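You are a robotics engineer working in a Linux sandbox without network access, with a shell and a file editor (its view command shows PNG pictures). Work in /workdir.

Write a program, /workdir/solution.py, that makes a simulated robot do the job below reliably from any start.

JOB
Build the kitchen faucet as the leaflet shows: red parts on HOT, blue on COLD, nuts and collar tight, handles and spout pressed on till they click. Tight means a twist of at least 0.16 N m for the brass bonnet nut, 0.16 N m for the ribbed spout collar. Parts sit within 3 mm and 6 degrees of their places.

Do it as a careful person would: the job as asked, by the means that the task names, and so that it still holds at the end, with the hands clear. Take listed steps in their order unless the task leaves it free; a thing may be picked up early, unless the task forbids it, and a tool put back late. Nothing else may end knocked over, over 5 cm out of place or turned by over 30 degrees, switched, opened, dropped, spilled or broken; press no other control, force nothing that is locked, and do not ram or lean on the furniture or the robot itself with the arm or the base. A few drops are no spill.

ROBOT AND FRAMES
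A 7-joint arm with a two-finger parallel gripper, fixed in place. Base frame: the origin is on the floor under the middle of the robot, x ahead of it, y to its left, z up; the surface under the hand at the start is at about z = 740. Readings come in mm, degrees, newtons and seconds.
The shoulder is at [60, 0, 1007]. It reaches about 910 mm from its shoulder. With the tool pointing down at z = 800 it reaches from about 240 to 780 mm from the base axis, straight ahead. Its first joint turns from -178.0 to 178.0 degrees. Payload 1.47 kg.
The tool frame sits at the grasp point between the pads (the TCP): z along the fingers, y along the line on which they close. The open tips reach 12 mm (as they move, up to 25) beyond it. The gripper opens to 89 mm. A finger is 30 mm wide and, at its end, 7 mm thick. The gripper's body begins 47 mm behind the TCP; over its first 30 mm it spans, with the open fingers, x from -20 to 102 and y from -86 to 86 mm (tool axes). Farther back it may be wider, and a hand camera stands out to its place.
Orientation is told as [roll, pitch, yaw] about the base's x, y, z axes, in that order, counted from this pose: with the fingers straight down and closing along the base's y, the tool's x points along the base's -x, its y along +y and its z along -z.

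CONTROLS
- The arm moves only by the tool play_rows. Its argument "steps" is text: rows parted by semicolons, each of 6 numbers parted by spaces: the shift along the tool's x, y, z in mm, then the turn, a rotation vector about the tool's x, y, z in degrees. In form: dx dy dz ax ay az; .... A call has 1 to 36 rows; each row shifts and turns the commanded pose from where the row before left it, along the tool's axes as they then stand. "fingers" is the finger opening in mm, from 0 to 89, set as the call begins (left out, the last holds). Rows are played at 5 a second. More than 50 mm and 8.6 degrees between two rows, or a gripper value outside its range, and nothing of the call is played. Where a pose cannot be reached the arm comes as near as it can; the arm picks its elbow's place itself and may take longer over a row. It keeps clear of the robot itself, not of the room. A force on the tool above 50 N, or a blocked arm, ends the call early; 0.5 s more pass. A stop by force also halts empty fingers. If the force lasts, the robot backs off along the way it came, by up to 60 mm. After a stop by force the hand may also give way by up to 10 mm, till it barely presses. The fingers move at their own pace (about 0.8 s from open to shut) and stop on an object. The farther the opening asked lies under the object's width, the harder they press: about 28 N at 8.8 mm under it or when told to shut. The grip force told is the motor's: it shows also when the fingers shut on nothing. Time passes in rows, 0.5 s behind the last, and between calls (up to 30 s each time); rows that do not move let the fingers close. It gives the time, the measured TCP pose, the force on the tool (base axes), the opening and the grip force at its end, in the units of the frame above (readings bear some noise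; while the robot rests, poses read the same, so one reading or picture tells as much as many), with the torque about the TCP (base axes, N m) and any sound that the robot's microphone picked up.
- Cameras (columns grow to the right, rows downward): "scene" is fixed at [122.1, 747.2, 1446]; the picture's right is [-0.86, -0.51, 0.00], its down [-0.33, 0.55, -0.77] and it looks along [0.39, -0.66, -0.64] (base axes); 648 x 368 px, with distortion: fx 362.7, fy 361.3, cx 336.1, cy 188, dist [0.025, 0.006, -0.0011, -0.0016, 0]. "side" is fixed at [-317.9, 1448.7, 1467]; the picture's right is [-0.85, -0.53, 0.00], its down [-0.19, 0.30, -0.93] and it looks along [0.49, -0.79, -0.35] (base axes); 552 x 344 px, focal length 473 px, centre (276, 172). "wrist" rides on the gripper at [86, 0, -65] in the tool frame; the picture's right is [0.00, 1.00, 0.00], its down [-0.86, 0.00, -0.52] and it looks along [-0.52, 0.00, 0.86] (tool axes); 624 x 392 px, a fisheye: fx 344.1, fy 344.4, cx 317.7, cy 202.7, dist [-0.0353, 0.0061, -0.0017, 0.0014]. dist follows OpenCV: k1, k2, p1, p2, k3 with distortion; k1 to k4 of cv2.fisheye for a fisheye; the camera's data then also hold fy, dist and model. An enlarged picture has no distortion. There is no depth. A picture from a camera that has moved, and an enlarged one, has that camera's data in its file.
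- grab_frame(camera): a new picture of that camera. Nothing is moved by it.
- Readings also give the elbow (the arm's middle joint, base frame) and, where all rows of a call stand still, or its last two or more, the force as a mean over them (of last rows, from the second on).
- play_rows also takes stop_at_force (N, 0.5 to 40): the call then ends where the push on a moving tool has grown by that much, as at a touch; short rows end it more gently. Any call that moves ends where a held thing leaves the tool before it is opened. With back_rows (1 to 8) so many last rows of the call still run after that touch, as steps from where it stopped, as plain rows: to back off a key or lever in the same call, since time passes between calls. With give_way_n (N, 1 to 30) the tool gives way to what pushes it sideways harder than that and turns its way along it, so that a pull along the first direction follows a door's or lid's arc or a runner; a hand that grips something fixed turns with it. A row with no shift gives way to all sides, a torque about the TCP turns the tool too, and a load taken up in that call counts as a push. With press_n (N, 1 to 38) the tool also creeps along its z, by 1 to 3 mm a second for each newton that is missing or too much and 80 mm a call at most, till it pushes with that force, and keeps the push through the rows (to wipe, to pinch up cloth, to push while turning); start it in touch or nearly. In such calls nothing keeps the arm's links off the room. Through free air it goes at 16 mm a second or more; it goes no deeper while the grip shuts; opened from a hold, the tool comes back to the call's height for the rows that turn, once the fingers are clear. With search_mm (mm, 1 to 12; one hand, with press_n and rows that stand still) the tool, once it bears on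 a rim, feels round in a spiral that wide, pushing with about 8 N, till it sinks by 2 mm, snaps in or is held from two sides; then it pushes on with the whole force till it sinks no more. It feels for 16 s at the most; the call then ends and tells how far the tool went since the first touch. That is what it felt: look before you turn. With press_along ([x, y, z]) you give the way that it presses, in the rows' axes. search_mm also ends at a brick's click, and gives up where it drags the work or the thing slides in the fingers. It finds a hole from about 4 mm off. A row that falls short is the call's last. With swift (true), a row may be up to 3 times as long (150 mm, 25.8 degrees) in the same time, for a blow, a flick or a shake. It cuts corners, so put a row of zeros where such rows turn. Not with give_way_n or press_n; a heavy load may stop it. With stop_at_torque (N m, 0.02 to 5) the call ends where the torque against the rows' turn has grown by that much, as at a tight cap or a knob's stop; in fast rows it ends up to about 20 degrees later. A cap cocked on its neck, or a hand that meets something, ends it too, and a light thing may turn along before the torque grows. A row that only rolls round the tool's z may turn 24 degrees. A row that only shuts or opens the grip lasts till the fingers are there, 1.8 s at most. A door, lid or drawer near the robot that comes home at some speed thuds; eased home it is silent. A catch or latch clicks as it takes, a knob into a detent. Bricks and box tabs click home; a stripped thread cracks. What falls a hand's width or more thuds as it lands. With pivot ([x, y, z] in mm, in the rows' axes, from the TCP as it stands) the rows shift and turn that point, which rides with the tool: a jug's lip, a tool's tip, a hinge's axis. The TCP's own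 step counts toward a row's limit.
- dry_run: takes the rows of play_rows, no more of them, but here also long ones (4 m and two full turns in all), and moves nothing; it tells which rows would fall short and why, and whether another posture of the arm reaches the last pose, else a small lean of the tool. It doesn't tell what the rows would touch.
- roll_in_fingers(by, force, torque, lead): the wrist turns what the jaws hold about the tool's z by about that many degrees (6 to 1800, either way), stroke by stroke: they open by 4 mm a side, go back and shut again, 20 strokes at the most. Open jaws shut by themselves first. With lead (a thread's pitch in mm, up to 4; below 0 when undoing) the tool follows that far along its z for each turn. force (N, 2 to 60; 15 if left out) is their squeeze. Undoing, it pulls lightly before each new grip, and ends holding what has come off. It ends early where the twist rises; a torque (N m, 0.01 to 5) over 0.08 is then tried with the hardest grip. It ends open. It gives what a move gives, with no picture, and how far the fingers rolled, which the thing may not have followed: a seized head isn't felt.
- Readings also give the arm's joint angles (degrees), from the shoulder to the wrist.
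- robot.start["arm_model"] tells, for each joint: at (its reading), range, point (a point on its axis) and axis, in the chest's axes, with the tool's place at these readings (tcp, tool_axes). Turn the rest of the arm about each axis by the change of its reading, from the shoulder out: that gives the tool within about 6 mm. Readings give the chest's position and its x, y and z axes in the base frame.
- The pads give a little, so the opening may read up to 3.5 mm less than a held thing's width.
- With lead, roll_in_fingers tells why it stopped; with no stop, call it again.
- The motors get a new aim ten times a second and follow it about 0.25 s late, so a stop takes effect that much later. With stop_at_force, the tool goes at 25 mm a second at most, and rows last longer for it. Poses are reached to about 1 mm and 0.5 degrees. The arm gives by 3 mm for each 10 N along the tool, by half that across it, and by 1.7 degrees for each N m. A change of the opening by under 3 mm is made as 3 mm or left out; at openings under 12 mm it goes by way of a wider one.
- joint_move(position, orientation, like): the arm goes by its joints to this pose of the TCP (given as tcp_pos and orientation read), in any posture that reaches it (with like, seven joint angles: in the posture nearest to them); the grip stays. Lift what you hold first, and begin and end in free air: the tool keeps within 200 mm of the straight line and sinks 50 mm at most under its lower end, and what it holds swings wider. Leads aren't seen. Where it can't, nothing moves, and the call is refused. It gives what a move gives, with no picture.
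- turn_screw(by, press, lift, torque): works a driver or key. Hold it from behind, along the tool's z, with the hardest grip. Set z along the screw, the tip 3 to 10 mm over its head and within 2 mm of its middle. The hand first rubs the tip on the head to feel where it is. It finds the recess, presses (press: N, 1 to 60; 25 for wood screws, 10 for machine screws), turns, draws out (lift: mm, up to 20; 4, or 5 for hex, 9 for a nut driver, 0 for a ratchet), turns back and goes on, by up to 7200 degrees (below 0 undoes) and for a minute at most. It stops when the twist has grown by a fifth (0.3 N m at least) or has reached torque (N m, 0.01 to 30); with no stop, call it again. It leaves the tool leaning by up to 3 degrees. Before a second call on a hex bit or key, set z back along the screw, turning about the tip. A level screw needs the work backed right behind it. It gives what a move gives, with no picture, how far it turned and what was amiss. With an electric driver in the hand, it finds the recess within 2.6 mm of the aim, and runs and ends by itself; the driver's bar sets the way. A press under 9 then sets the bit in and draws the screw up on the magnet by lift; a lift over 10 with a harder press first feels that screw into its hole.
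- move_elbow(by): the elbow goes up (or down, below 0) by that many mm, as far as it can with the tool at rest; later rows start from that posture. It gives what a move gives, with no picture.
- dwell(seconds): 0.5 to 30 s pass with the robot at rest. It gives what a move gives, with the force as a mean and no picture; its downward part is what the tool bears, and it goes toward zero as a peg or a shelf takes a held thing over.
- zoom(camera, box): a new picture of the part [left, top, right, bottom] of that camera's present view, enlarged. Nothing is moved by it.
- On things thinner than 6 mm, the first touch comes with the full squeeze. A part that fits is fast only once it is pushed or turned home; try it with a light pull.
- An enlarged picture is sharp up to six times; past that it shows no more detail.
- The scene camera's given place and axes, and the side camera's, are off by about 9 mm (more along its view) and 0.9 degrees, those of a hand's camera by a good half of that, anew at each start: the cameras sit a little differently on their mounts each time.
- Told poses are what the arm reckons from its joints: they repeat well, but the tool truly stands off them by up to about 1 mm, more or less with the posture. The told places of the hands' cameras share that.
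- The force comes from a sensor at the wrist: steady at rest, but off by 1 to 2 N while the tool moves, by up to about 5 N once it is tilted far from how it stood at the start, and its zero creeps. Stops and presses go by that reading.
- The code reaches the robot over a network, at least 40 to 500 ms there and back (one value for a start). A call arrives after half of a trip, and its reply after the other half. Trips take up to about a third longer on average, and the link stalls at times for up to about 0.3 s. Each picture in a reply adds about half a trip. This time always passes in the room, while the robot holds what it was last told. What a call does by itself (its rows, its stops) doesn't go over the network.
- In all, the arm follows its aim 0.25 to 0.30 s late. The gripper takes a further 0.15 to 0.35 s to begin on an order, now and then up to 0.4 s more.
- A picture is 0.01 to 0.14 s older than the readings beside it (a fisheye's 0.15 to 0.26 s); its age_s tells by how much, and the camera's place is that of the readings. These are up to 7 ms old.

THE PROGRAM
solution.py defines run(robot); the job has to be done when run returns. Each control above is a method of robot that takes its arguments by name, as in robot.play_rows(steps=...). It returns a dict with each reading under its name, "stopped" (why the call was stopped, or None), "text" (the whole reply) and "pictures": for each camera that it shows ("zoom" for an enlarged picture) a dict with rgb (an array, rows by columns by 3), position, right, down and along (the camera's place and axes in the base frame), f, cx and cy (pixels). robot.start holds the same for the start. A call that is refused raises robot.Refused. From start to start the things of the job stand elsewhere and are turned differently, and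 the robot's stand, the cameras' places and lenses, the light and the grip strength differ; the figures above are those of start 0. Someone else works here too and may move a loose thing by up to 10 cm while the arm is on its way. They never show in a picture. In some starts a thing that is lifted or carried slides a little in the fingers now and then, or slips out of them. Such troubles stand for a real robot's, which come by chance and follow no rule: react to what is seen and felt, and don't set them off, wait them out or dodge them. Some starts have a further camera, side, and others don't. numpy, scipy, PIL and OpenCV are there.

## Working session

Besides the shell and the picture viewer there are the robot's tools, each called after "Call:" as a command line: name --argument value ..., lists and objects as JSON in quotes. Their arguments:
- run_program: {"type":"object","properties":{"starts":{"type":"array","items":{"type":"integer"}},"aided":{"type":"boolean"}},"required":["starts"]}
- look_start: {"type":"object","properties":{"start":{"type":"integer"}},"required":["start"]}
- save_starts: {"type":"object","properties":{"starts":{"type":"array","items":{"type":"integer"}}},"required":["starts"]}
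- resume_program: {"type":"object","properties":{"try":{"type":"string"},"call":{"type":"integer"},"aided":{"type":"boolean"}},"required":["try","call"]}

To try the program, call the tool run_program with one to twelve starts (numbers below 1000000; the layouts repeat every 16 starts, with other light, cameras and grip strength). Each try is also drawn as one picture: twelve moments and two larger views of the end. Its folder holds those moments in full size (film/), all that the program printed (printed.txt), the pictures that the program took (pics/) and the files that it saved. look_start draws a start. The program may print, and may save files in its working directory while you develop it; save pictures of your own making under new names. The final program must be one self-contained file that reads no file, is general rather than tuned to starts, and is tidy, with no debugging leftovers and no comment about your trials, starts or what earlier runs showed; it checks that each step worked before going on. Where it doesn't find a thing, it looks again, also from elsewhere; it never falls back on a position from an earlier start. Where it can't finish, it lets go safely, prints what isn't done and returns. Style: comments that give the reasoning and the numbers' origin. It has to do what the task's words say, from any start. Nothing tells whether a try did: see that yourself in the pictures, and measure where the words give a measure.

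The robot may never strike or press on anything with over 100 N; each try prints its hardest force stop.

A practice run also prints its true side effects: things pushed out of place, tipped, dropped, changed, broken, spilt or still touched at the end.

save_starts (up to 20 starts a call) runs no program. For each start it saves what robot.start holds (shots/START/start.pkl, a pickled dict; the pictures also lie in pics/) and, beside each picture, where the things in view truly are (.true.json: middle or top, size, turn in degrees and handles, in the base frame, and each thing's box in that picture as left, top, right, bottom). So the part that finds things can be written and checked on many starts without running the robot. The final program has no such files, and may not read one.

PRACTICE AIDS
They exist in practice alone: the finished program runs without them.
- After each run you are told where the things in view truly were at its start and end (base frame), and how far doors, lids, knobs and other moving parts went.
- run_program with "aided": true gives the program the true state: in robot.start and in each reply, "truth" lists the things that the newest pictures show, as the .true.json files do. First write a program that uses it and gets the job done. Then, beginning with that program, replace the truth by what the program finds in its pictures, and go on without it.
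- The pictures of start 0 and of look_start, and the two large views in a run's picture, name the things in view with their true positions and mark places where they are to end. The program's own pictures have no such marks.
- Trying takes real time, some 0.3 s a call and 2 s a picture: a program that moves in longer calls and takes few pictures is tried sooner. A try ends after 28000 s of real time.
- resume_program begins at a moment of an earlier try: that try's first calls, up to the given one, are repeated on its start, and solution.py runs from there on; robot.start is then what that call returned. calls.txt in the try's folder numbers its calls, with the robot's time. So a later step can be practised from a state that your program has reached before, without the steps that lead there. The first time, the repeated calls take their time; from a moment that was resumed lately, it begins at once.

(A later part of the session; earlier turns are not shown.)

```bash
cd /workdir && cat dev/src/80_hand.py
```

```text
# ---------------------------------------------------------------- taking and setting down

SAFE_HEIGHT = 80.0      # over the bench; the tallest loose part is 62 mm high
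SPOUT_LIFT = 75.0       # its spigot is 37 mm long
SQUEEZE = 12.0          # mm under a thing's width; 8.8 already give the full 28 N


class Hand(Bench):
    """Takes things up, sets them down and makes room for that."""

    def __init__(self, robot):
        super().__init__(robot)
        self.grip = None        # the one used last
        self.reserved = []      # blocks over parts of the bench that are to stay free

    def choose_grip(self, thing, seats=(), without=()):
        """The cheapest grip that has room where the thing stands and at one of the seats; else None."""
        arm, solids, best = self.arm, self.solids([thing, *without]), (np.inf, None)
        grips = grips_for(thing.kind)
        if thing.fallen:
            grips = righting_grips(thing.kind, rest_of(thing.frame)) + rough_grips(thing, self.level)
        for grip in sorted(grips, key=lambda grip: grip.cost):
            if grip.cost >= best[0]:
                break
            tool = thing.frame @ grip.hold
            room = arm.room([tool], grip.opening, solids)[0]
            if room < 1.5 or lowest_point(tool, grip.width) < self.level + 1:
                continue
            room = min(room, arm.room([tool], grip.width, solids)[0])
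            cost = grip.cost + arm.strain(tool) + 0.03 * abs(arm.polar(tool)[3])
            if cost + 6 * max(0, 6 - room) >= best[0] or not arm.kinematics.solve([tool])[1][0]:
                continue
            room = min(room, self.way_out(thing, grip, solids))
            cost += 6 * max(0, 6 - room)
            if room > 1.5 and cost < best[0]:
                eye = carry(shifted(tool, grip.reach * grip.way), CAMERA_PLACE)
                cost += 20 * solids.hide(carry(thing.frame, thing.shape.points), eye).mean()
                cost += 0 if grip.rough else min(self.seat_costs(grip.hold, grip.opening, seats, solids), default=0)
                if cost < best[0]:
                    best = cost, grip
        trace('grip', thing, round(best[0], 1), best[1] and (best[1].pitch, best[1].width, best[1].opening, round(best[1].cost)))
        return best[1]

    def way_out(self, thing, grip, solids):
        """Picks the straight way between the grip and free air. Returns the room along it."""
        arm, tool, best = self.arm, thing.frame @ grip.hold, -np.inf
        if thing.kind == 'spout':
            # It leaves its hole along its stem. From aside, the hand has to come in under its bend.
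            lift = SPOUT_LIFT * thing.frame[:3, 2]
            grip.way, grip.reach = (unit(lift), SPOUT_LIFT) if grip.pitch < 45 else (-tool[:3, 2], 60.0)
            frames = [shifted(tool, share * grip.reach * grip.way) for share in np.linspace(0, 1, 5)]
            room = arm.clearance(frames + [shifted(tool, lift)], grip.opening, solids).min()
            return room if grip.pitch < 45 else min(room, arm.room(frames, grip.opening, Solids(thing.blocks)).min())
        # The way may lean along the pads: with the hand, or a little against it, out from under an edge.
        pitch = arm.polar(tool)[4]
        back = unit(tool[:3, 0] * (1, 1, 0)) * (1 if pitch < -1 else -1)
        for lean in np.radians(sorted({0, round(abs(pitch)), 25, 45}) + [10, -10]):
            way = math.cos(lean) * UP + math.sin(lean) * back
            frames = [shifted(tool, share * SAFE_HEIGHT / way[2] * way) for share in np.linspace(0, 1, 9)]
            # The thing may stand in touch with something, but must not be drawn into it.
            gaps = [solids.distance(carry(frame @ inverse(grip.hold), thing.shape.skin)).min() for frame in frames]
            room = min(arm.clearance(frames, grip.opening, solids).min(), min(gaps[1:]) + max(0, 3 - gaps[0]))
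            if room > best + 0.5:
                best, grip.way, grip.reach = room, way, SAFE_HEIGHT / way[2]
            if room > 5:
                break
        return best

    def seat_cost(self, hold, opening, seat, solids, least=1.0):
        """What it costs to bring a thing down onto a seat with this hold; inf if that leaves not even the least room."""
        arm, tool = self.arm, seat @ hold
        if abs(tool[2, 1]) > 0.45 or tool[2, 2] > 0.1:      # one finger would lie under it, or both point upward
            return np.inf
        room = arm.room([tool], opening, solids)[0]
        if room > least and arm.strain(tool) < 15 and lowest_point(tool, opening - 8) > self.level + 1:
            room = min(room, arm.clearance([shifted(tool, z * UP) for z in (0, 30, 75)], opening, solids).min())
            if room > least:
                return arm.strain(tool) + 0.05 * abs(arm.polar(tool)[3]) + 3 * max(0, 4 - room)
        return np.inf

    def seat_costs(self, hold, opening, seats, solids):
        """The same for several seats; those on which it stands up are much preferred."""
        least = min(map(lean_of, seats), default=0)
        return [self.seat_cost(hold, opening, seat, solids) + 3 * (lean_of(seat) - least) for seat in seats]

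    def best_seat(self, seats):
        """The seat that suits the thing as it is held now."""
        costs = self.seat_costs(inverse(self.arm.load[1]), self.grip.opening, seats, self.solids())
        if np.isinf(min(costs, default=np.inf)):
            raise Unreachable(f'no room to set the {self.arm.load[0]} down')
        return seats[int(np.argmin(costs))]

    def still_there(self, thing):
        """Refits a thing in a close picture. It may have been moved since it was seen."""
        view, blocks = self.look_at(thing, thing.frame, 8), self.blocks([thing])
        if len(view.edges(thing.shape, thing.frame, blocks)[0]) < 0.3 * len(thing.shape.points):
            trace('hidden', thing)
            return True                 # hidden from here; the grip will tell
        if thing.kind == 'spout':
            frame = match_spout(thing.frame, [view], blocks)
            score = merit(thing, frame, [view], blocks)
        else:
            frame, score = self.match_loose(thing, thing.frame, [view], 5, thing.kind in FALLEN)
        trace('close', thing, view.number, round(score, 2), (inverse(thing.frame) @ frame)[:3, 3], round(apart(thing.frame, frame)[1], 1))
        if score > 0.8:
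            thing.frame = frame
        return score > 0.8

    def approach(self, thing, choose):
        """Goes over the thing, and makes sure that it and its neighbours are where the map has them."""
        arm = self.arm
        for _ in range(6):
            grip, expected = choose(), thing.frame
            if grip is None:
                raise Unreachable(f'no grip for the {thing}')
            self.way_out(thing, grip, self.solids([thing]))
            arm.travel(shifted(thing.frame @ grip.hold, grip.reach * grip.way), grip.opening)
            near = [other for other in self.loose() if other is not thing and length(other.middle - thing.middle) < 200]
            if near:
                self.take_stock([arm.look()], near)
            if not self.still_there(thing):
                self.lose(thing)
            if self.lost():
                self.seek()
            elif np.all(np.array(apart(expected, thing.frame)) < (2, 5)):
                return grip
        raise Trouble(f'the {thing} does not keep its place')

    def reach_in(self, thing, grip):
        """From over the thing down into the grip's pose, stopping at any touch.

        Someone may move the thing at the last moment, and a light part tips over before a touch
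        is felt. So it is looked at once more, just before the tips pass its top.
        """
        arm, tool = self.arm, thing.frame @ grip.hold
        free = shifted(tool, grip.reach * grip.way)
        arm.settle(free, within=1.0)
        over = (carry(thing.frame, thing.shape.skin)[:, 2].max() + 5 - lowest_point(tool, grip.opening)) / max(grip.way[2], 0.1)
        if over < grip.reach and not thing.mounted:
            expected = thing.frame
            if arm.straight(shifted(tool, over * grip.way), stop_at_force=LIGHT_TOUCH) or not self.still_there(thing) \
                    or np.any(np.array(apart(thing.frame, expected)) > (3, 8)):
                arm.straight(free)
                raise Trouble(f'the {thing} is not where it was')
            tool = shifted(tool, (thing.frame - expected)[:3, 3])
        if arm.straight(tool, stop_at_force=LIGHT_TOUCH) and apart(arm.pose, tool)[0] > 3:
            arm.straight(free)
            raise Trouble(f'the hand met something on its way to the {thing}')
        arm.settle(tool, within=0.8)

    def grasp(self, thing, grip):
        """From over the thing, reaches in and shuts the fingers on it."""
        arm = self.arm
        self.reach_in(thing, grip)
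        least = 8 if grip.rough else grip.width      # 8: a cartridge's stem
        arm.fingers(max(0, least - SQUEEZE))
        gap = arm.gap
        if not least - 4.5 < gap < grip.width + 3:
            arm.fingers(grip.opening)
            arm.straight(shifted(arm.pose, grip.reach * grip.way))
            raise Trouble(f'the fingers stopped at {gap} mm, which is not the {thing}')
        # The pads have drawn it to their middle.
        planned, hold = inverse(grip.hold), inverse(arm.pose) @ thing.frame
        arm.load = thing, pose((hold[0, 3], planned[1, 3], hold[2, 3]), planned[:3, :3])
        self.grip = grip

    def take(self, thing, seats=()):
        """Lifts a thing into free air with a grip that suits one of the seats."""
        arm = self.arm
        grip = self.approach(thing, lambda: self.choose_grip(thing, seats))
        self.grasp(thing, grip)
        start, tare = arm.pose, arm.force
        free = shifted(start, SPOUT_LIFT * thing.frame[:3, 2] if thing.kind == 'spout' else grip.reach * grip.way)
        for _ in range(6):
            if not arm.straight(free, stop_at_force=10):
                break
            # A jolt in the fingers ends a lift too. A side load pries the spout fast in its hole; it is eased.
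            load = arm.force - tare
            trace('lift stopped', load)
            if length(load) > 25:
                break
            ease = 0.25 * load * (1, 1, 0) * (length(load[:2]) > 2)
            arm.straight(shifted(arm.pose, ease))
            free = shifted(free, ease)
        stuck = apart(arm.pose, free)[0] > 10
        # What has slid far may hang by little. It is put back and taken anew, if the hand has room for that.
        slid = not stuck and self.measure_load() > 8 and thing.kind != 'spout'
        back = thing.frame @ inverse(arm.load[1])
        if stuck or slid and arm.clearance([back], grip.opening, self.solids())[0] > 0:
            arm.straight(shifted(back, 4 * UP), stop_at_force=LIGHT_TOUCH)
            arm.push(arm.pose, 3, arm.pose[2, 3] - 8)
            self.let_go(thing.frame)
            raise Trouble(f'the {thing} ' + ('did not come up' if stuck else 'slid in the fingers'))

    def measure_load(self):
        """Fits the held thing's pose in the fingers, where it may have slid. Returns how far it had."""
        arm = self.arm
        thing, hold = arm.load
        if self.grip.rough:
            return 0.0
        view, blocks = self.look_at(thing, arm.pose @ hold, 10), self.blocks()
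        was = view.tool @ hold
        frame = match_held(thing, was, view, blocks)
        trace_hold(thing, view, frame, was, merit(thing, frame, [view], blocks))
        if merit(thing, frame, [view], blocks) < 0.6:
            return 0.0                  # glare or the like; the touch will tell
        arm.load = thing, inverse(view.tool) @ frame
        ends = lattice(spread(100, 100) if thing.kind == 'plate' else (0,), (0,), (0, thing.shape.height))
        return length(carry(frame, ends) - carry(was, ends)).max()

    def hold_at(self, frame):
        """Brings the held thing's foot exactly to a pose near by."""
        arm = self.arm
        thing, hold = arm.load
        ends = lattice((-VALVE_SPACING, VALVE_SPACING) if thing.kind == 'plate' else (0,))
        arm.straight(frame @ inverse(hold), stop_at_force=LIGHT_TOUCH)
        arm.settle(frame @ inverse(hold), carry(hold, ends))

    def bring_over(self, seats, rise):
        """Carries the held thing to `rise` over the best of the seats, and returns that seat."""
        arm = self.arm
        seat = self.best_seat(seats)
        arm.travel(shifted(seat, (rise + 15) * UP) @ inverse(arm.load[1]))
        for _ in range(4):
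            if self.measure_load() > 2.5:
                seat = self.best_seat([seat] if len(seats) == 1 else seats)
                arm.travel(shifted(seat, (rise + 15) * UP) @ inverse(arm.load[1]))
            else:
                break
        self.hold_at(shifted(seat, rise * UP))
        return seat

    def let_go(self, frame, rise=SAFE_HEIGHT):
        """Opens and backs away; the thing is then taken to be at `frame`."""
        arm = self.arm
        arm.load[0].frame, arm.load = frame, None
        arm.fingers(self.grip.opening)
        arm.withdraw(rise)

    def roomy_places(self, thing, most):
        """Points on the bench with much room round them, the best first."""
        grid = lattice(np.arange(BENCH_FRONT + 40, 130, 15), np.arange(BENCH_END + 60, 380, 15))
        points = carry(self.deck.frame, grid - DECK_HEIGHT * UP)
        solids = Solids(self.blocks([thing]) + self.reserved)
        # The hand is wider higher up, so tall things count from farther off.
        room = np.min([solids.each(points + z * UP).min(0) - extra for z, extra in ((10, 0), (70, 35), (130, 60))], 0)
        reach = length((points - self.arm.kinematics.shoulder)[:, :2])
        # The hand reaches the bench best at about 490 mm; leaning far, as it does to right a part, hardly elsewhere.
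        awkward = np.maximum(0, np.abs(reach - 490) - (60 if thing.fallen else 140))
        worth = np.minimum(room, 65) - 0.3 * awkward - 0.02 * length(points - self.arm.pose[:3, 3])
        # A part that falls bounces or rolls some 50 mm, so the bench's edges are shunned.
        worth -= 0.5 * np.maximum(0, 85 - np.minimum(grid[:, 0] - BENCH_FRONT, grid[:, 1] - BENCH_END))
        places = []
        for index in np.argsort(-worth):
            if room[index] > 35 and len(places) < most and all(length(points[index] - place) > 60 for place in places):
                places.append(points[index])
        return places

    def free_spots(self, thing):
        """Seats on the bench for a thing that is to be put aside or set upright. The spout stands only in its holder."""
        if thing.kind == 'spout':
            return turned(self.holder.frame, (-90, 0, 90, 180))
        places, yaws = self.roomy_places(thing, 8), (90, 270) if thing.kind == 'plate' else range(0, 360, 45)
        seats = [upright(*place, yaw_of(self.deck.frame) + yaw) for place in places[:3] for yaw in yaws]
        if not thing.fallen:
            return seats
        as_it_lies = inverse(upright(*thing.middle[:2], self.level, bearing(thing.frame[:3, 2]))) @ thing.frame
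        if self.arm.load and self.grip.rough:
            return [seat @ as_it_lies for seat in seats]
        # A fallen part may have to be carried off as it lies, or laid on its side, before it can be turned up.
        rests = [as_it_lies]
        if rest_of(thing.frame) == UPSIDE_DOWN:
            side = turn('y', 90) @ turn('z', thing.shape.period / 2)
            rests.insert(0, pose(-(thing.shape.skin @ side[2]).min() * UP, side))
        onward = seats
        for rest in rests:
            onward = self.halts(thing, [upright(*place, yaw) @ rest for place in places for yaw in range(0, 360, 30)], onward)
            seats = seats + onward
        return seats

    def halts(self, thing, frames, onward):
        """The first few of these poses of a fallen part from which one grip takes it to one of the onward seats."""
        solids = self.solids([thing])

        def suits(grip, seats):
            return any(self.seat_cost(grip.hold, grip.opening, seat, solids, 6) < np.inf for seat in seats)

        leads_on = functools.cache(lambda grip: suits(grip, onward))
        good = (frame for frame in frames
                if any(suits(grip, [frame]) and leads_on(grip) for grip in righting_grips(thing.kind, rest_of(frame))))
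        spins = range(0, 360, int(thing.shape.period) or 30) if rest_of(thing.frame) == UPSIDE_DOWN else (0,)
        return [seat for frame in itertools.islice(good, 8) for seat in turned(frame, spins)]

    def set_down(self):
        """Stands the held thing on a free spot of the bench."""
        arm, thing = self.arm, self.arm.load[0]
        rise = 40 if thing.kind == 'spout' else 20 if self.grip.rough else 8
        seat = self.bring_over(self.free_spots(thing), rise)
        arm.push(arm.pose, 3, arm.pose[2, 3] - rise - 8)
        self.let_go(seat)
        if self.grip.rough:
            self.lose(thing)

    def move_aside(self, thing):
        trace('moving aside', thing)
        self.take(thing, self.free_spots(thing))
        self.set_down()
        if self.lost():
            self.seek()

    def make_room(self, thing, seats):
        """Sees to it that the thing can be taken with a grip that suits the seats."""
        for _ in range(6):
            if not thing.fallen and self.choose_grip(thing, seats):
                return
            if thing.kind == 'plate':
                self.draw_out(thing, seats)
                continue
            # Either it is first stood somewhere else, or up to three neighbours are.
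            goals = ([] if thing.fallen else seats) + ([] if thing.kind == 'spout' else self.free_spots(thing))
            near = sorted((other for other in self.loose() if other is not thing),
                          key=lambda other: length(other.middle - thing.middle))[:3]
            groups = (group for count in range(4) for group in itertools.combinations(near, count))
            group = next((group for group in groups if self.choose_grip(thing, goals, group)), None)
            if group is None:
                break
            self.move_aside(next((other for other in group if self.choose_grip(other)), thing))
        self.lose(thing)        # a fresh look may show it otherwise
        raise Trouble(f'there is no room to take the {thing}')

    # A plate that lies close along the deck leaves no room for the far finger. It is
    # drawn out first, with a corner of the shut fingertips hooked into its middle hole.

    def choose_hook(self, plate, shift, without=()):
        """The hook with the most room all along the drag, or None; and that room."""
        arm, solids, best = self.arm, self.solids([plate, *without]), (1.5, None)
        for heading, pitch in itertools.product(spread(45, 15), (30, 40, 50)):
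            hook = hook_for(yaw_of(self.deck.frame) - yaw_of(plate.frame) + heading, pitch)
            frames = [shifted(plate.frame @ hook.hold, share * shift) for share in np.linspace(0, 1, 5)]
            frames += [shifted(frames[-1], 40 * UP)]
            if arm.room(frames, 0, solids).min() > best[0]:
                room = min(8, arm.clearance(frames, 0, solids).min(), self.way_out(plate, hook, solids) + 2)
                room -= 0.02 * (abs(heading) + pitch - 30) + 0.1 * max(map(arm.strain, frames))
                best = max(best, (room, hook), key=lambda item: item[0])
        return best[1]

    def plan_drag(self, plate, seats):
        """The shift that frees the plate and disturbs the fewest parts, and those parts."""
        start, others = plate.frame, [thing for thing in self.loose() if thing is not plate]
        fixed, plans = self.solids([plate] + others), []
        outline_now = carry(start, plate.shape.skin) + 3 * UP
        for x, y in itertools.product(range(-10, -131, -10), spread(80, 20)):
            shift = self.deck.frame[:3, :3] @ (x, y, 0)
            if carry(inverse(self.deck.frame), start[:3, 3] + shift)[0] < BENCH_FRONT + 45:
                continue
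            swept = np.vstack([outline_now + share * shift for share in np.linspace(0, 1, 8)[1:]])

            def in_the_way(solids):
                return solids.distance(swept).min() < min(6, solids.distance(outline_now).min() - 0.5)

            if not in_the_way(fixed):
                hit = [thing for thing in others if in_the_way(Solids(thing.blocks))]
                plans.append((length(shift) + 200 * len(hit), shift, hit))
        try:
            for spare in (0, 1, 2):     # so many more of the nearest parts may have to make room for the hand
                for _, shift, hit in sorted(plans, key=lambda plan: plan[0]):
                    # The plate lags behind the hook by the play in its hole.
                    plate.frame = shifted(start, shift - 12 * unit(shift))
                    rest = sorted((thing for thing in others if thing not in hit), key=lambda thing: length(thing.middle - plate.middle))
                    hit = hit + rest[:spare]
                    if self.choose_grip(plate, seats, hit):
                        plate.frame = start
                        if self.choose_hook(plate, shift, hit):
                            return shift, hit
        finally:
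            plate.frame = start
        raise Trouble('the plate cannot be drawn out')

    def draw_out(self, plate, seats):
        arm = self.arm
        shift, in_the_way = self.plan_drag(plate, seats)
        trace('drag', shift, [str(t) for t in in_the_way])
        self.reserved = [b for share in (0, 0.5, 1) for b in placed(shifted(plate.frame, share * shift), plate.shape.blocks)]
        for thing in in_the_way:
            self.move_aside(thing)
        self.reserved, planned_from = [], plate.frame
        hook = self.approach(plate, lambda: self.choose_hook(plate, shift))
        if in_the_way and self.plan_drag(plate, seats)[1] or apart(planned_from, plate.frame)[0] > 5:
            return                      # things stand otherwise by now; it is planned anew
        self.reach_in(plate, hook)
        before = arm.pose
        arm.straight(shifted(before, shift), step=5, stop_at_force=10)
        went = (arm.pose - before)[:3, 3] * (1, 1, 0)
        arm.straight(shifted(arm.pose, -2 * unit(went)))
        plate.frame = shifted(plate.frame, went - min(6, length(went)) * unit(went))
        arm.straight(shifted(arm.pose, 20 * unit(UP - arm.pose[:3, 2])))
        arm.withdraw(SAFE_HEIGHT)
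        views, blocks = [arm.look()], self.blocks([plate])
        frame, _ = search(plate.shape, views, turned(plate.frame, spread(20, 1)), lattice(spread(8, 2), spread(8, 2)), blocks, 2)
        frame = match(plate, frame, views, blocks)
        trace('dragged', round(merit(plate, frame, views, blocks), 2), (frame - plate.frame)[:3, 3], apart(frame, plate.frame))
        if merit(plate, frame, views, blocks) > 0.8:
            plate.frame = frame
        else:
            self.lose(plate)
            self.seek()
```

```bash
cd /workdir && cat dev/src/90_job.py
```

```text
# ---------------------------------------------------------------- the job

# Heights of a part's foot over the deck, in mm, as felt and seen:
#   clear: above all that is already on its pipe        entry: its close fit begins
#   taken: a light push gets it this low only if it has entered
#   rest: it stays there when pushed on with `force`    home: finished
# yaws: how it may be turned against the deck.
Fitting = collections.namedtuple('Fitting', 'clear entry taken rest home force yaws')
ANY_YAW = range(0, 360, 30)
FITTINGS = {'plate': Fitting(36, 36, 3, -0.5, -0.5, 3, (90, 270)),
            'cartridge': Fitting(34, 34, 31.3, 7, 7, 26, ANY_YAW),
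            'nut': Fitting(70, 44, 35.5, 29, 24.3, 6, ANY_YAW),
            'collar': Fitting(36, 36, 20, 16.3, 11.5, 6, ANY_YAW),
            'bell': Fitting(70, 46, 14, 11.3, 11.3, 6, ANY_YAW),
            'handle': Fitting(70, 70, 58, 52.2, 50.9, 6, range(0, 360, 90)),
            'spout': Fitting(45, 45, 18, 9.2, 8.3, 6, (180,))}

# Where a part is tried next if it does not go in: x and y in mm, yaw in degrees.
# The closest fit, a nut on its cartridge, has 0.7 mm of play.
TRIES = [(0, 0, 0)] + [(*(radius * turn('z', angle)[:2, 0]), 0.3 * (-1) ** index)
                       for radius, angles in ((0.9, (0, 180, 90, 270)), (1.7, (45, 225, 135, 315)), (2.1, (0, 180, 90, 270)))
                       for index, angle in enumerate(angles)]

TIGHT = 0.27        # N m; well over the 0.16 asked, and under the 0.45 at which the pads slip on the collar
THREAD = 1080       # degrees from where a thread catches to its seat


class Job(Hand):
    def __init__(self, robot):
        super().__init__(robot)
        # In the leaflet's order, each with the side that it goes on: 1 is HOT, -1 is COLD.
        self.steps = [(Thing(kind, colour=colour), side) for kind, colour, side in (
            ('plate', None, 0), ('cartridge', 'red', 1), ('cartridge', 'blue', -1),
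            ('nut', None, 1), ('nut', None, -1), ('collar', None, 0), ('bell', None, 1), ('bell', None, -1),
            ('spout', None, 0), ('handle', 'red', 1), ('handle', 'blue', -1))]
        self.done, self.clicked = [], []
        self.axis_shifts = collections.defaultdict(lambda: np.zeros(3))     # felt while screwing, by pipe

    def build(self):
        self.find_deck()
        self.survey([part for part, _ in self.steps])
        self.calibrate_closely()
        trace_ck(self, 'survey')
        self.assemble()

    def assemble(self):
        for part, side in self.steps:
            if part not in self.done:
                part.post = side * self.hot_side * VALVE_SPACING
                self.fit_part(part)
                self.done.append(part)
                trace_ck(self, 'step%d' % len(self.done))

    def fit_part(self, part):
        for attempt in range(8):
            try:
                if self.arm.load and (self.arm.load[0] is not part or attempt % 2 == 0):
                    self.set_down()
                if part.frame is None:
                    self.seek_on_pipe(part)
                if self.lost():
                    self.seek()
                if not part.mounted:
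                    self.mount(part)
                return self.finish(part)
            except Trouble as trouble:
                trace_fail(self)
                if attempt == 7 or isinstance(trouble, Missing):
                    raise
                print(f'{part}: {trouble}; trying again')

    def seat(self, part, height, yaw=0.0):
        return shifted(self.deck.frame @ upright(0, part.post, height, yaw), self.axis_shifts[part.post])

    def height(self, frame):
        return frame[2, 3] - self.deck.frame[2, 3]

    def mount(self, part):
        """Brings the part onto its pipe, as far as the grip that carries it can push it."""
        arm, fitting = self.arm, FITTINGS[part.kind]
        seats = [self.seat(part, fitting.rest, yaw) for yaw in fitting.yaws]
        if not arm.load:
            self.make_room(part, seats)
            self.take(part, seats)
        seat = self.bring_over(seats, fitting.clear + 5 - fitting.rest)
        clicks = arm.clicks
        for count, (x, y, yaw) in enumerate(TRIES):
            if count % 2:
                self.measure_load()
            self.hold_at(seat @ upright(x, y, fitting.entry + 2.5 - fitting.rest, yaw))
            line, hold = arm.pose, arm.load[1]
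            floor = line[2, 3] - self.height(line @ hold) + fitting.rest - 5
            trace_line(self, part)
            foot = self.height(arm.push(line, min(fitting.force, 8), floor - 5) @ hold)
            trace('foot', part, count, round(foot, 1))
            if foot < fitting.taken:
                break
            arm.straight(line)
        if not fitting.rest - 9 < foot < fitting.taken:     # far under its rest, it has missed the pipe
            arm.straight(shifted(line, (fitting.clear + 20 - fitting.entry) * UP))
            raise Trouble('it does not go on')
        if fitting.force > 8:
            foot = self.height(arm.push(line, fitting.force, floor) @ hold)
            trace('pushed', part, round(foot, 1), arm.clicks - clicks)
        if arm.clicks > clicks:
            self.clicked.append(part)
        part.mounted = True
        self.let_go(shifted(seat, max(0, foot - fitting.rest) * UP))

    def match_on_pipe(self, part, frame):
        """Fits the part on its pipe in a close picture. Returns its pose and the match's merit."""
        fitting, shape = FITTINGS[part.kind], part.shape
        view, blocks = self.look_at(part, frame, 10), self.blocks([part])
        if part.kind == 'spout':        # seen along its stem, it shows its turn but not its height
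            frame = upright(*frame[:3, 3], yaw_of(match_spout(frame, [view], blocks)))
        else:
            yaws = spread(shape.period / 2, 5) if shape.period in (60, 90) else (0,)
            heights = np.arange(fitting.home - 3, fitting.entry + 3, 0.7) - self.height(frame)
            frame, _ = search(shape, [view], turned(frame, yaws), lattice(spread(1, 1), spread(1, 1), heights), blocks)
            frame, _ = fit(shape, [view], frame, (0.5, 0.5, 3, 0, 0, 5 if shape.period else 0), blocks, (1.5, 0.8, 0.5))
        score = merit(part, frame, [view], blocks)
        trace('inspect', part, view.number, round(score, 2), (inverse(self.seat(part, 0)) @ frame)[:3, 3], round(yaw_of(inverse(self.deck.frame) @ frame), 1))
        return pose(self.seat(part, self.height(frame))[:3, 3], frame[:3, :3]), score

    def inspect(self, part):
        """How far over its home a mounted part stands. Where the picture is unclear, what was felt last stands."""
        frame, score = self.match_on_pipe(part, part.frame)
        if score > (1 if part.kind == 'spout' else 0.75):
            part.frame = frame
        return self.height(part.frame) - FITTINGS[part.kind].home

    def seek_on_pipe(self, part):
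        """A part that slips out over its pipe may well drop onto it."""
        fitting = FITTINGS[part.kind]
        seat, way = self.seat(part, fitting.rest, fitting.yaws[0]), self.deck.frame[:3, :3] @ turn('y', -35) @ UP
        if length(part.last_seen[:2] - seat[:2, 3]) < 40 and self.go_to_see(carry(seat, part.shape.middle), (260, 300, 350), seen_from(way)):
            frame, score = self.match_on_pipe(part, seat)
            if score > 1.1:
                part.frame, part.mounted = frame, True

    def askew(self, part):
        """By how many degrees a handle or the spout is turned from its place in the leaflet."""
        if part.kind not in ('handle', 'spout'):
            return 0.0
        return wrap(yaw_of(inverse(self.deck.frame) @ part.frame) - FITTINGS[part.kind].yaws[0], part.shape.period)

    def finish(self, part):
        """Gets a mounted part home, and checks that it is there."""
        over = self.inspect(part)
        if part not in self.clicked and (abs(self.askew(part)) > 2.5 or part.kind == 'spout'):
            self.set_square(part)
            over = self.inspect(part)
        if part not in self.clicked and abs(self.askew(part)) > 4:      # once it has clicked, it cannot be turned
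            raise Trouble(f'it stands {self.askew(part):.0f} degrees askew')
        if part.kind in ('nut', 'collar'):
            self.screw(part)
            over = self.inspect(part)
        elif part.kind == 'cartridge' and over > 1.5 or part.kind == 'handle' and part not in self.clicked:
            self.press(part)
            over = self.height(part.frame) - FITTINGS[part.kind].home       # as felt; a picture tells it only to 4 mm
        if part.kind in ('handle', 'spout') and part not in self.clicked:
            problem = 'it has not clicked'
        elif over > 2.5 and part not in self.clicked:
            problem = f'it stands {over:.0f} mm too high'
        else:
            return
        # It is taken up and set on anew, unless its thread has caught.
        part.mounted = part.kind in ('nut', 'collar') and self.height(part.frame) < FITTINGS[part.kind].taken
        raise Trouble(problem)

    def set_square(self, part):
        """Takes hold of a handle or the spout on its pipe, from straight above, and turns it square.

        The spout is pushed home in this grip too, since its top is not over its stem.
        """
        arm, solids, clicks = self.arm, self.solids([part]), self.arm.clicks
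        square = part.frame @ upright(0, 0, 0, -self.askew(part))
        grip = min(grips_on_pipe(part.kind), key=lambda grip: self.seat_cost(grip.hold, grip.opening, part.frame, solids))
        self.way_out(part, grip, solids)
        arm.travel(shifted(part.frame @ grip.hold, grip.reach * grip.way), grip.opening)
        self.grasp(part, grip)
        line = square @ grip.hold
        if abs(self.askew(part)) > 1:
            arm.straight(line, stop_at_torque=0.2)
            trace('turned square', part, round(self.askew(part), 1), arm.stopped, arm.twist)
        if part.kind == 'spout' and part not in self.clicked:
            trace_line(self, part)
            arm.push(line, 43, line[2, 3] - 25, lambda: arm.clicks > clicks)
        if arm.clicks > clicks:
            self.clicked.append(part)
        self.let_go(square)

    def upright_poses(self, part, tips, gap, headings):
        """The hand upright over the part's pipe, with its tips at that height; and its room in each pose."""
        place = self.seat(part, tips + tip_reach(gap))[:3, 3]
        frames = [pose(place, tool_axes(heading)) for heading in headings]
        rooms = self.arm.clearance(frames, gap, self.solids([part]))
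        wound = np.abs([self.arm.polar(frame)[3] for frame in frames])
        return frames, np.where(wound < 160, np.minimum(rooms, 10) - 0.01 * wound, -np.inf)

    def press(self, part):
        """Presses on the part's top with the shut fingertips."""
        arm, clicks = self.arm, self.arm.clicks
        frames, rooms = self.upright_poses(part, self.height(part.frame) + part.shape.height + 5, 0, range(0, 360, 15))
        line = frames[int(np.argmax(rooms))]
        arm.travel(shifted(line, 20 * UP), 0)
        arm.straight(line, stop_at_force=LIGHT_TOUCH)
        arm.settle(line)
        trace_line(self, part)
        foot = self.height(arm.push(line, 43, line[2, 3] - 35, lambda: arm.clicks > clicks)) - tip_reach(0) - part.shape.height
        trace('pressed', part, round(foot, 1), arm.clicks - clicks)
        part.frame = shifted(part.frame, (foot - self.height(part.frame)) * UP)
        if arm.clicks > clicks:
            self.clicked.append(part)
        arm.withdraw(50)
        arm.fingers(50)

    def screw(self, part):
        """Turns a nut or the collar down in strokes, until it stands the full twist."""
        arm = self.arm
        width, tips = (34, 28) if part.kind == 'nut' else (38, 24)
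        opening = width + 12            # clears the nut's corners, 39 across
        # The nut's flats come round every 60 degrees, so strokes begin there and are a multiple of that.
        headings = yaw_of(part.frame) + np.arange(0, 360, 10)
        frames, rooms = self.upright_poses(part, tips, opening, headings)
        room, stroke, first = max((min(rooms[first - k] for k in range(stroke // 10 + 2)) + stroke / 30, stroke, first)
                                  for stroke in (60, 120, 180) for first in range(0, 36, 6 if part.kind == 'nut' else 1))
        if room - stroke / 30 < 0:
            raise Trouble('there is no room to turn it')
        start, axis = frames[first], frames[first][:3, 3].copy()
        arm.travel(shifted(start, 60 * UP), opening)
        if arm.straight(start, stop_at_force=LIGHT_TOUCH):
            arm.withdraw(SAFE_HEIGHT)
            raise Trouble('the hand met something on its way down')
        turned_by, tight = 0.0, False
        while not tight and turned_by < 2 * THREAD:
            arm.settle(start, within=0.6)
            tare, tare_twist = arm.force, arm.twist
            arm.fingers(width - SQUEEZE)
            before, pull = arm.pose, arm.force - tare
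            stopped = arm.roll(stroke, 20, press_n=4, stop_at_torque=TIGHT) or arm.twist - tare_twist > TIGHT / 2
            # The part's pull on the fingers tells where its axis truly is.
            pull = 0.06 * (pull + arm.force - tare) + 0.25 * (before + arm.pose - 2 * start)[:3, 3]
            trace('stroke', stroke, round(arm.twist - tare_twist, 2), arm.gap, arm.force - tare, (arm.pose - start)[:3, 3], stopped)
            tight = bool(stopped) and self.tighten(tare_twist)
            went = wrap(arm.polar(before)[3] - arm.polar(arm.pose)[3] - stroke / 2) + stroke / 2
            arm.fingers(opening)
            turned_by += max(went, 30)
            if not tight:
                start = shifted(start, np.clip(pull, -0.7, 0.7) * (1, 1, 0) * (not stopped))
                if stopped and part.kind == 'nut':      # the flats now stand otherwise
                    start = pose(start[:3, 3], turn('z', -wrap(went, 60)) @ start[:3, :3])
                arm.roll(arm.polar(arm.pose)[3] - arm.polar(start)[3])
        trace('screwed', part, round(turned_by), start[:3, 3] - axis)
        self.axis_shifts[part.post] += 0.7 * (start[:3, 3] - axis)
        arm.withdraw(SAFE_HEIGHT)
        if not tight:
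            raise Trouble('it does not get tight')
        part.frame = shifted(part.frame, (FITTINGS[part.kind].home - self.height(part.frame)) * UP * (turned_by > 0.9 * THREAD))

    def tighten(self, tare):
        """Twists on in small steps, till the full twist is read at rest.

        A fast stroke springs back from its stop, which may undo the thread a little.
        """
        arm, twists = self.arm, []
        for _ in range(20):
            twists.append(arm.twist - tare)
            if twists[-1] >= TIGHT:
                break
            # Pads and wrist give 3 to 14 degrees for each N m; before the seat, the thread turns freely.
            arm.roll(0.5 if twists[-1] > 0.06 else 1.0)
        trace('tighten', np.array(twists), arm.gap)
        return twists[-1] > 0.8 * TIGHT

    def stand_clear(self):
        """Lets go of what is held, and takes the hand up and away from the work."""
        arm = self.arm
        if arm.load:
            self.set_down()
        arm.travel(arm.from_polar([400, arm.polar(arm.pose)[1], 1130, 0, 0, 0])[0], 89)


def run(robot):
    job = make_job(robot)
    for stage in (job.build, job.stand_clear):
        try:
            stage()
        except Exception as error:      # whatever ends the work, the hand is to let go safely
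            trace_fail(job)
            print(f'could not {stage.__name__.replace("_", " ")}: {error}')
    left = [str(part) for part, _ in job.steps if part not in job.done]
    print('not done: ' + ', '.join(left) if left else 'the faucet is built')
```

```bash
cd /workdir && ls runs | tail -30 && cat dev/mshow.py dev/fv.py dev/ck.py && sed -n 1,200p runs/043_start1/log.txt | grep -v '^      p' | cut -c1-220 | sed -n 1,90p
```

```text
039_start4
039_start6
039_start7
040_start1
040_start13
040_start6
041_start80
041_start81
041_start82
041_start84
041_start85
041_start86
041_start87
041_start88
041_start89
041_start91
041_start93
041_start95
042_start1
042_start11
042_start2
042_start4
042_start5
042_start8
043_start1
043_start13
043_start2
043_start4
043_start5
043_start6
# mshow.py RUN:n:KIND ... : views with the nearest thing of KIND (or the load) overlaid; KIND '-' = no overlay
from util import *
import sys
ims=[]; W=int(os.environ.get('W',400))
for a in sys.argv[1:]:
    run,n,K=a.split(':'); v=loadview(f'../runs/{run}/view{int(n):03d}.pkl'); L=v.extra['load']
    if K=='-': it=[]
    elif L: it=[(SHAPES[L[0]],v.tool@L[2])]
    else:
        T=[t for t in things_of(v) if t.frame is not None and t.kind==K]
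        t=min(T,key=lambda t:length(v.project(t.middle)-v.size/2)); it=[(t.shape,t.frame)]
    im=overlay(v,it); s=W/max(im.shape[:2]); im=cv2.resize(im,None,fx=s,fy=s,interpolation=cv2.INTER_AREA)
    o=np.zeros((W,W,3),np.uint8); o[:im.shape[0],:im.shape[1]]=im[:W,:W]; cv2.putText(o,run[4:]+':'+n,(4,16),0,.5,(255,255,0)); ims.append(o)
C=int(os.environ.get('C',4))
while len(ims)%C and len(ims)>C: ims.append(ims[0]*0)
cv2.imwrite('/tmp/a.png',np.vstack([np.hstack(ims[i:i+C]) for i in range(0,len(ims),C)])[...,::-1])
from util import *
def from_view(f,s):
    v=loadview(f); b=Job(FakeRobot(s%16)); b.things=things_of(v); b.deck=b.things[0]; b.level=b.deck.frame[2,3]-80; b.mapped=True; b.hot_side=1
    a=b.arm; a.reading=dict(a.reading); setpose(a,v.tool); return b,v
def setpose(a,T):
    a.reading['tcp_pos']=T[:3,3].tolist(); a.reading['orientation']=Rotation.from_matrix(T[:3,:3]@TOLD_ZERO).as_euler('xyz',degrees=True).tolist()
if __name__=='__main__':
    for f in ('../runs/035_start41/view080.pkl','../runs/035_start2/view192.pkl'):
        v=loadview(f); t=min((t for t in things_of(v) if t.kind=='handle' and t.frame is not None and t.fallen),key=lambda t:length(t.middle-v.tool[:3,3])); print(paint_share(t,t.frame,[v],[]))
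    b,v=from_view('../runs/035_start17/view087.pkl',17); a=b.arm
    T=shifted(v.tool,55*UP); setpose(a,T); a.reading['finger_gap']=59
    t=[t for t in b.things if str(t)=='red handle'][0]; t.frame=None
    print(a.polar(T),a.kinematics.solve([T])[:2])
    for way in (UP,b.deck.frame[:3,:3]@turn('z',180)@turn('y',35)@UP):
        try:
            g=a.viewpoint(np.array([396,-199,740.]),(300,350,400,460),seen_from(way)); print(a.polar(g)); print(len(a.route(g,89)))
        except Trouble as e: print(e)
from fv import *
def from_ck(run,name):
    b=loadck(f'../runs/{run}/ck_{name}.pkl'); s=int(run.split('start')[1]); a=b.arm
    a.obstacles=b.solids; a.reading=dict(FakeRobot(s%16).start); setpose(a,a.from_polar([400,a.polar(b.deck.frame)[1],1000,0,0,0])[0])
    sh=collections.defaultdict(lambda:np.zeros(3)); sh.update(b.axis_shifts); b.axis_shifts=sh
    return b
def seats_for(b,part):
    f=FITTINGS[part.kind]; return [b.seat(part,f.rest,y) for y in f.yaws]
      q [ -24  -21    0  130   45   83 -111] [ 77 -29 -57   4 -41 -19  36] 232
      q [ 31 -21   0 126 -16  72  81] [-53 -10  42   0  23  -2 -20] 119
lens [-0.8  -0.44 -0.47 -0.34 -0.33 -0.78 -0.45 -0.61]
      q [ 69 -28   0 136 -42  91 117] [-55 -14  42   3  22 -16 -23] 163
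      q [-11 -39   0 140 -15  77  84] [ 31  -4 -22  -1 -15   7  15] 103
      q [-22  -1   0 108   0  58   0] [ 51  -1 -50   0  -2   0   2] 9
      q [-22  -1   0 110   0  56  -1] [ 51  -1 -50   0  -2   0   1] 7
      q [-22  -1   0 108   0  59  -1] [ 51  -1 -50   0  -2   0   2] 8
      q [ 11  -7   0 114   0  58   0] [ 30  -1 -28   0  -5   0   4] 19
      q [ 11  -7   0 116   0  56   0] [ 35  -1 -33   0  -6   0   4] 22
      q [ 11  -7   0 114   0  59   0] [ 35  -1 -33   0  -6   0   4] 23
      q [ 27   5   0 123   0  52 120] [ 37   1 -38   0   5   0  -3] 18
      q [ 27   6   0 124   0  51   0] [ 32   1 -33   0   5   0  -3] 17
      q [15 21  0 99  0 85  0] [ 27   3 -32   0  11   1  -9] 50
      q [   1   -5    0  134    0   50 -120] [ 36  -1 -36   0  -4   0   3] 17
close calibration 8 [-0.28 -0.17  0.  ] [-0.29 -0.14 -0.03 -0.03  0.07 -0.28] [-1.39 -2.71  6.17 -0.62  0.41 -0.83] [0.87]
grip plate 5.4 (0, 56, 70, 0)
grip plate 5.4 (0, 56, 70, 0)
   rests [0.69]
close plate 27 1.75 [0.26 0.23 0.  ] 0.3
   rests [0.8]
close plate 28 2.03 [-0.16  0.21  0.  ] 0.1
  in hand plate 29 1.59 [0.78 0.68] [-0.16 -0.17  0.1 ] [ 0.   -0.33 -0.  ]
      q [ 59 -23   0 146 -28  74 129] [-46  -9  42   1  19  -7 -19] 117
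      q [ 97 -19   0 154 -37  78 144] [-48 -10  47   2  16 -10 -16] 108
grip plate 5.4 (0, 56, 70, 0)
!! OK plate lift [-174   44  -48] lean 0 t 12 views 29 31
grip plate 5.4 (0, 56, 70, 0)
grip plate 5.4 (0, 56, 70, 0)
      q [ 32 -27   0 161   0  45 -54] [ 50 -14 -53  -2 -39  10  30] 162
   rests [0.68]
close plate 32 1.72 [0.3  0.83 0.  ] 0.1
   rests [0.81]
close plate 33 2.05 [-0.07  0.14  0.  ] 0.0
  in hand plate 34 1.59 [0.81 0.7 ] [-0.39 -0.1   0.19] [-0.   -0.02  0.  ]
      q [ 15  -5   0 127   0  58 -75] [ 37  -1 -36   0  -4   0   3] 19
      q [ 15  -2   0 131   0  51 -75] [ 37   0 -37   0  -2   0   1] 7
  in hand plate 35 1.58 [0.73 0.64] [ 0.06 -0.   -0.16] [-0.    0.16 -0.  ]
foot plate 0 -0.4
inspect plate 36 1.57 [0.08 0.89 1.77] 90.1
grip red cartridge 10.3 (-10, 16, 30, 10)
grip red cartridge 10.3 (-10, 16, 30, 10)
      q [ 6 21  0 99  1 70  5] [ 34   5 -41   0  17   2 -12] 66
      q [  5  23   0 101   1  67   5] [ 30   4 -35   0  16   2 -11] 59
   rests [0.7  0.18 0.15 0.15 0.15]
close red cartridge 37 2.9 [-0.19 -0.98  0.  ] 0.0
   rests [0.69 0.17 0.19 0.18 0.11]
close red cartridge 38 2.78 [0.24 0.13 0.  ] 0.0
  in hand red cartridge 39 2.72 [0.76 0.66] [-0.08 -0.04  1.43] [ 0.   -0.37 -0.  ]
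  ## play_rows 294.6 [553.6, 112.1, 940.3] [0.0, -10.0, -170.3] F [0.6, 0.3, 0.2] M [-0.03, 0.07, 0.01] gap 20.9 ['heard: thud']
      q [ 16   4   0 120   0  57 -38] [ 33   1 -34   0   3   0  -2] 11
      q [   3   -6    0  146   98   43 -132] [ 84 -27 -76   0 -14 -31  -1] 163
      q [   2   -6    0  146   97   44 -132] [ 65  -7 -62   0  -4 -11  -1] 60
      q [   2   -8    0  145   94   43 -129] [ 63  -9 -60   0  -6 -14   0] 73
   rests [0.05 0.08 0.57 0.14 0.16]
checked red cartridge 43 [613.49 215.4 ] 90 2.01
grip red cartridge 483.1 (10, np.float64(46.528916731274506), np.float64(54.528916731274506), 469)
moving aside red cartridge
grip red cartridge 483.1 (10, np.float64(46.528916731274506), np.float64(54.528916731274506), 469)
      q [  21   32    0   83    8   72 -132] [133 -98 -96  -4 -64  19  34] 196
      q [  21   35    0   87    9   64 -133] [ 143  -82 -129   -1  -37    5   22] 115
      q [  24   -1    0   84    0   96 -126] [ 109    2 -111    0    2    0   -1] 6
unwind [ 133.    2. -111.   84.    2.   96. -127.] 351.8
   rests [0.05 0.64]
close red cartridge 45 2.24 [ 0.   -0.65 -0.08] 0.3
   rests [0.07 0.61]
close red cartridge 46 2.07 [ 0.    0.43 -0.07] 0.0
  ## play_rows 374.7 [600.0, 240.2, 846.2] [-0.1, 9.9, -30.0] F [0.5, 0.3, -0.6] M [-0.03, 0.07, 0.01] gap 0.0 ['stopped in row 4: the held thing left the tool; the commanded pose is now the measured one']
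!!  the red cartridge slipped out of the fingers
    call < _call2 < play < straight < take < move_aside < make_room < run
  ## at failure 374.7 [600.0, 240.2, 846.2] [-0.1, 9.9, -30.0] F [0.5, 0.3, -0.6] M [-0.03, 0.07, 0.01] gap 0.0 ['stopped in row 4: the held thing left the tool; the commanded pose is now the measured one']
      q [ 29   7   0 120   0  53  38] [ 34   2 -35   0   6   0  -5] 24
      q [ 18   1   0 122   0  56 -39] [ 34   0 -35   0   1   0  -1] 5
      q [   4   -8    0  148   97   43 -132] [ 85 -41 -76   4 -42 -45  20] 240
      q [   4   -9    0  148   97   43 -132] [ 57  -6 -54   0  -4 -11  -1] 61
      q [   4  -11    0  148   94   43 -129] [ 55  -7 -52   0  -6 -14   0] 73
   rests [0.15 0.16 0.51 0.16 0.3 ]
checked red cartridge 50 [596.93 240.79] 90 1.87
grip red cartridge 480.5 (20, np.float64(26.223617087877145), np.float64(34.223617087877145), 458)
moving aside red cartridge
grip red cartridge 480.5 (20, np.float64(26.223617087877145), np.float64(34.223617087877145), 458)
      q [  20   45    0   70   11   82 -149] [ 148 -105 -122   -1  -44    6   23] 117
      q [  25    0    0   84    0   96 -140] [ 111    1 -111    0    1    0   -1] 3
unwind [ 135.    1. -111.   84.    1.   96. -140.] 429.9
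   rests [0.11 0.6 ]
close red cartridge 52 2.05 [ 0.    0.41 -0.59] 0.7
   rests [0.21 0.48]
close red cartridge 53 0.0 [0.   0.03 0.3 ] 0.0
!!  the red cartridge is not where it was
    reach_in < grasp < _grasp2 < take < move_aside < make_room < run
```

```bash
cd /workdir/dev && W=380 C=4 python3 mshow.py 043_start1:46:cartridge 043_start1:52:cartridge 043_start1:53:cartridge 043_start1:56:cartridge; cat t11.py
```

```text
def run(robot):
    job=make_job(robot); arm=job.arm
    job.find_deck(); job.survey([p for p,_ in job.steps]); job.calibrate_closely()
    rng=np.random.default_rng(int(abs(robot.start['tcp_pos'][0])*10)+7)
    def drop(part,seats):
        job.make_room(part,seats); job.take(part,seats); hold=arm.load[1]
        if rng.random()<.5:
            g=job.grip; up=rng.uniform(25,80) if part.kind!='spout' else rng.uniform(45,75)
            if up<70: arm.straight(shifted(arm.pose,-(1-up/80)*g.reach*g.way))
            how='lift'
        else:
            f=FITTINGS[part.kind]; seat=job.best_seat(seats); goal=shifted(seat,(f.clear+20-f.rest)*UP)@inverse(hold)
            stops=arm.route(goal,arm.gap); fr=arm.course(stops,35,8); k=int(len(fr)*rng.uniform(.4,1))
            arm.play(fr[:k+1]); how='travel'
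        at=(arm.pose@hold)[:3,3]; arm.load=None; arm.fingers(arm.gap+5); part.frame,part.last_seen=None,at
        r=robot.grab_frame(camera='scene')
        return how+' %s'%np.round(carry(inverse(job.deck.frame),at)).astype(int)
    for i,(part,side) in enumerate(job.steps):
        part.post=side*job.hot_side*VALVE_SPACING; f=FITTINGS[part.kind]; seats=[job.seat(part,f.rest,y) for y in f.yaws]
        if part.kind=='spout': spout=part,seats; continue
        try:
            if part.kind=='plate' and rng.random()<.6: job.fit_part(part); continue
            how=drop(part,seats); t0=arm.reading['clock']; n0=_N[0]; state='?'
            for attempt in range(4):
                try:
                    if arm.load: job.set_down()
                    if part.frame is None: job.seek_on_pipe(part)
                    if job.lost(): job.seek()
                    if state=='?': state='on pipe' if part.mounted else 'lean %d'%round(lean_of(part.frame))
                    if not part.mounted: job.make_room(part,seats)
                    break
                except Trouble as e:
                    trace('!! ',e); trace_fail(job)
                    if attempt==3 or isinstance(e,Missing): raise
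            print('OK',part,how,state,'t',round(arm.reading['clock']-t0),'views',n0,_N[0])
            if part.kind in ('plate','cartridge'): job.fit_part(part)
        except Trouble as e:
            print('FAILED',part,how,state,e,'views',n0,_N[0]); trace_fail(job)
            try:
                if arm.load: job.set_down()
            except Trouble: break
            for t in job.lost(): job.things.remove(t)
            if part.kind=='plate': break
    try: print('spout',drop(*spout)); job.tour([(*carry(inverse(job.deck.frame),spout[0].last_seen)[:2],l,s) for l,s in ((0,0),(35,180))]); print('views',_N[0])
    except Exception as e: print('spout',e)
    job.stand_clear()
Bench.search_plan=(lambda f:lambda self:itertools.islice(f(self),3))(Bench.search_plan)
```

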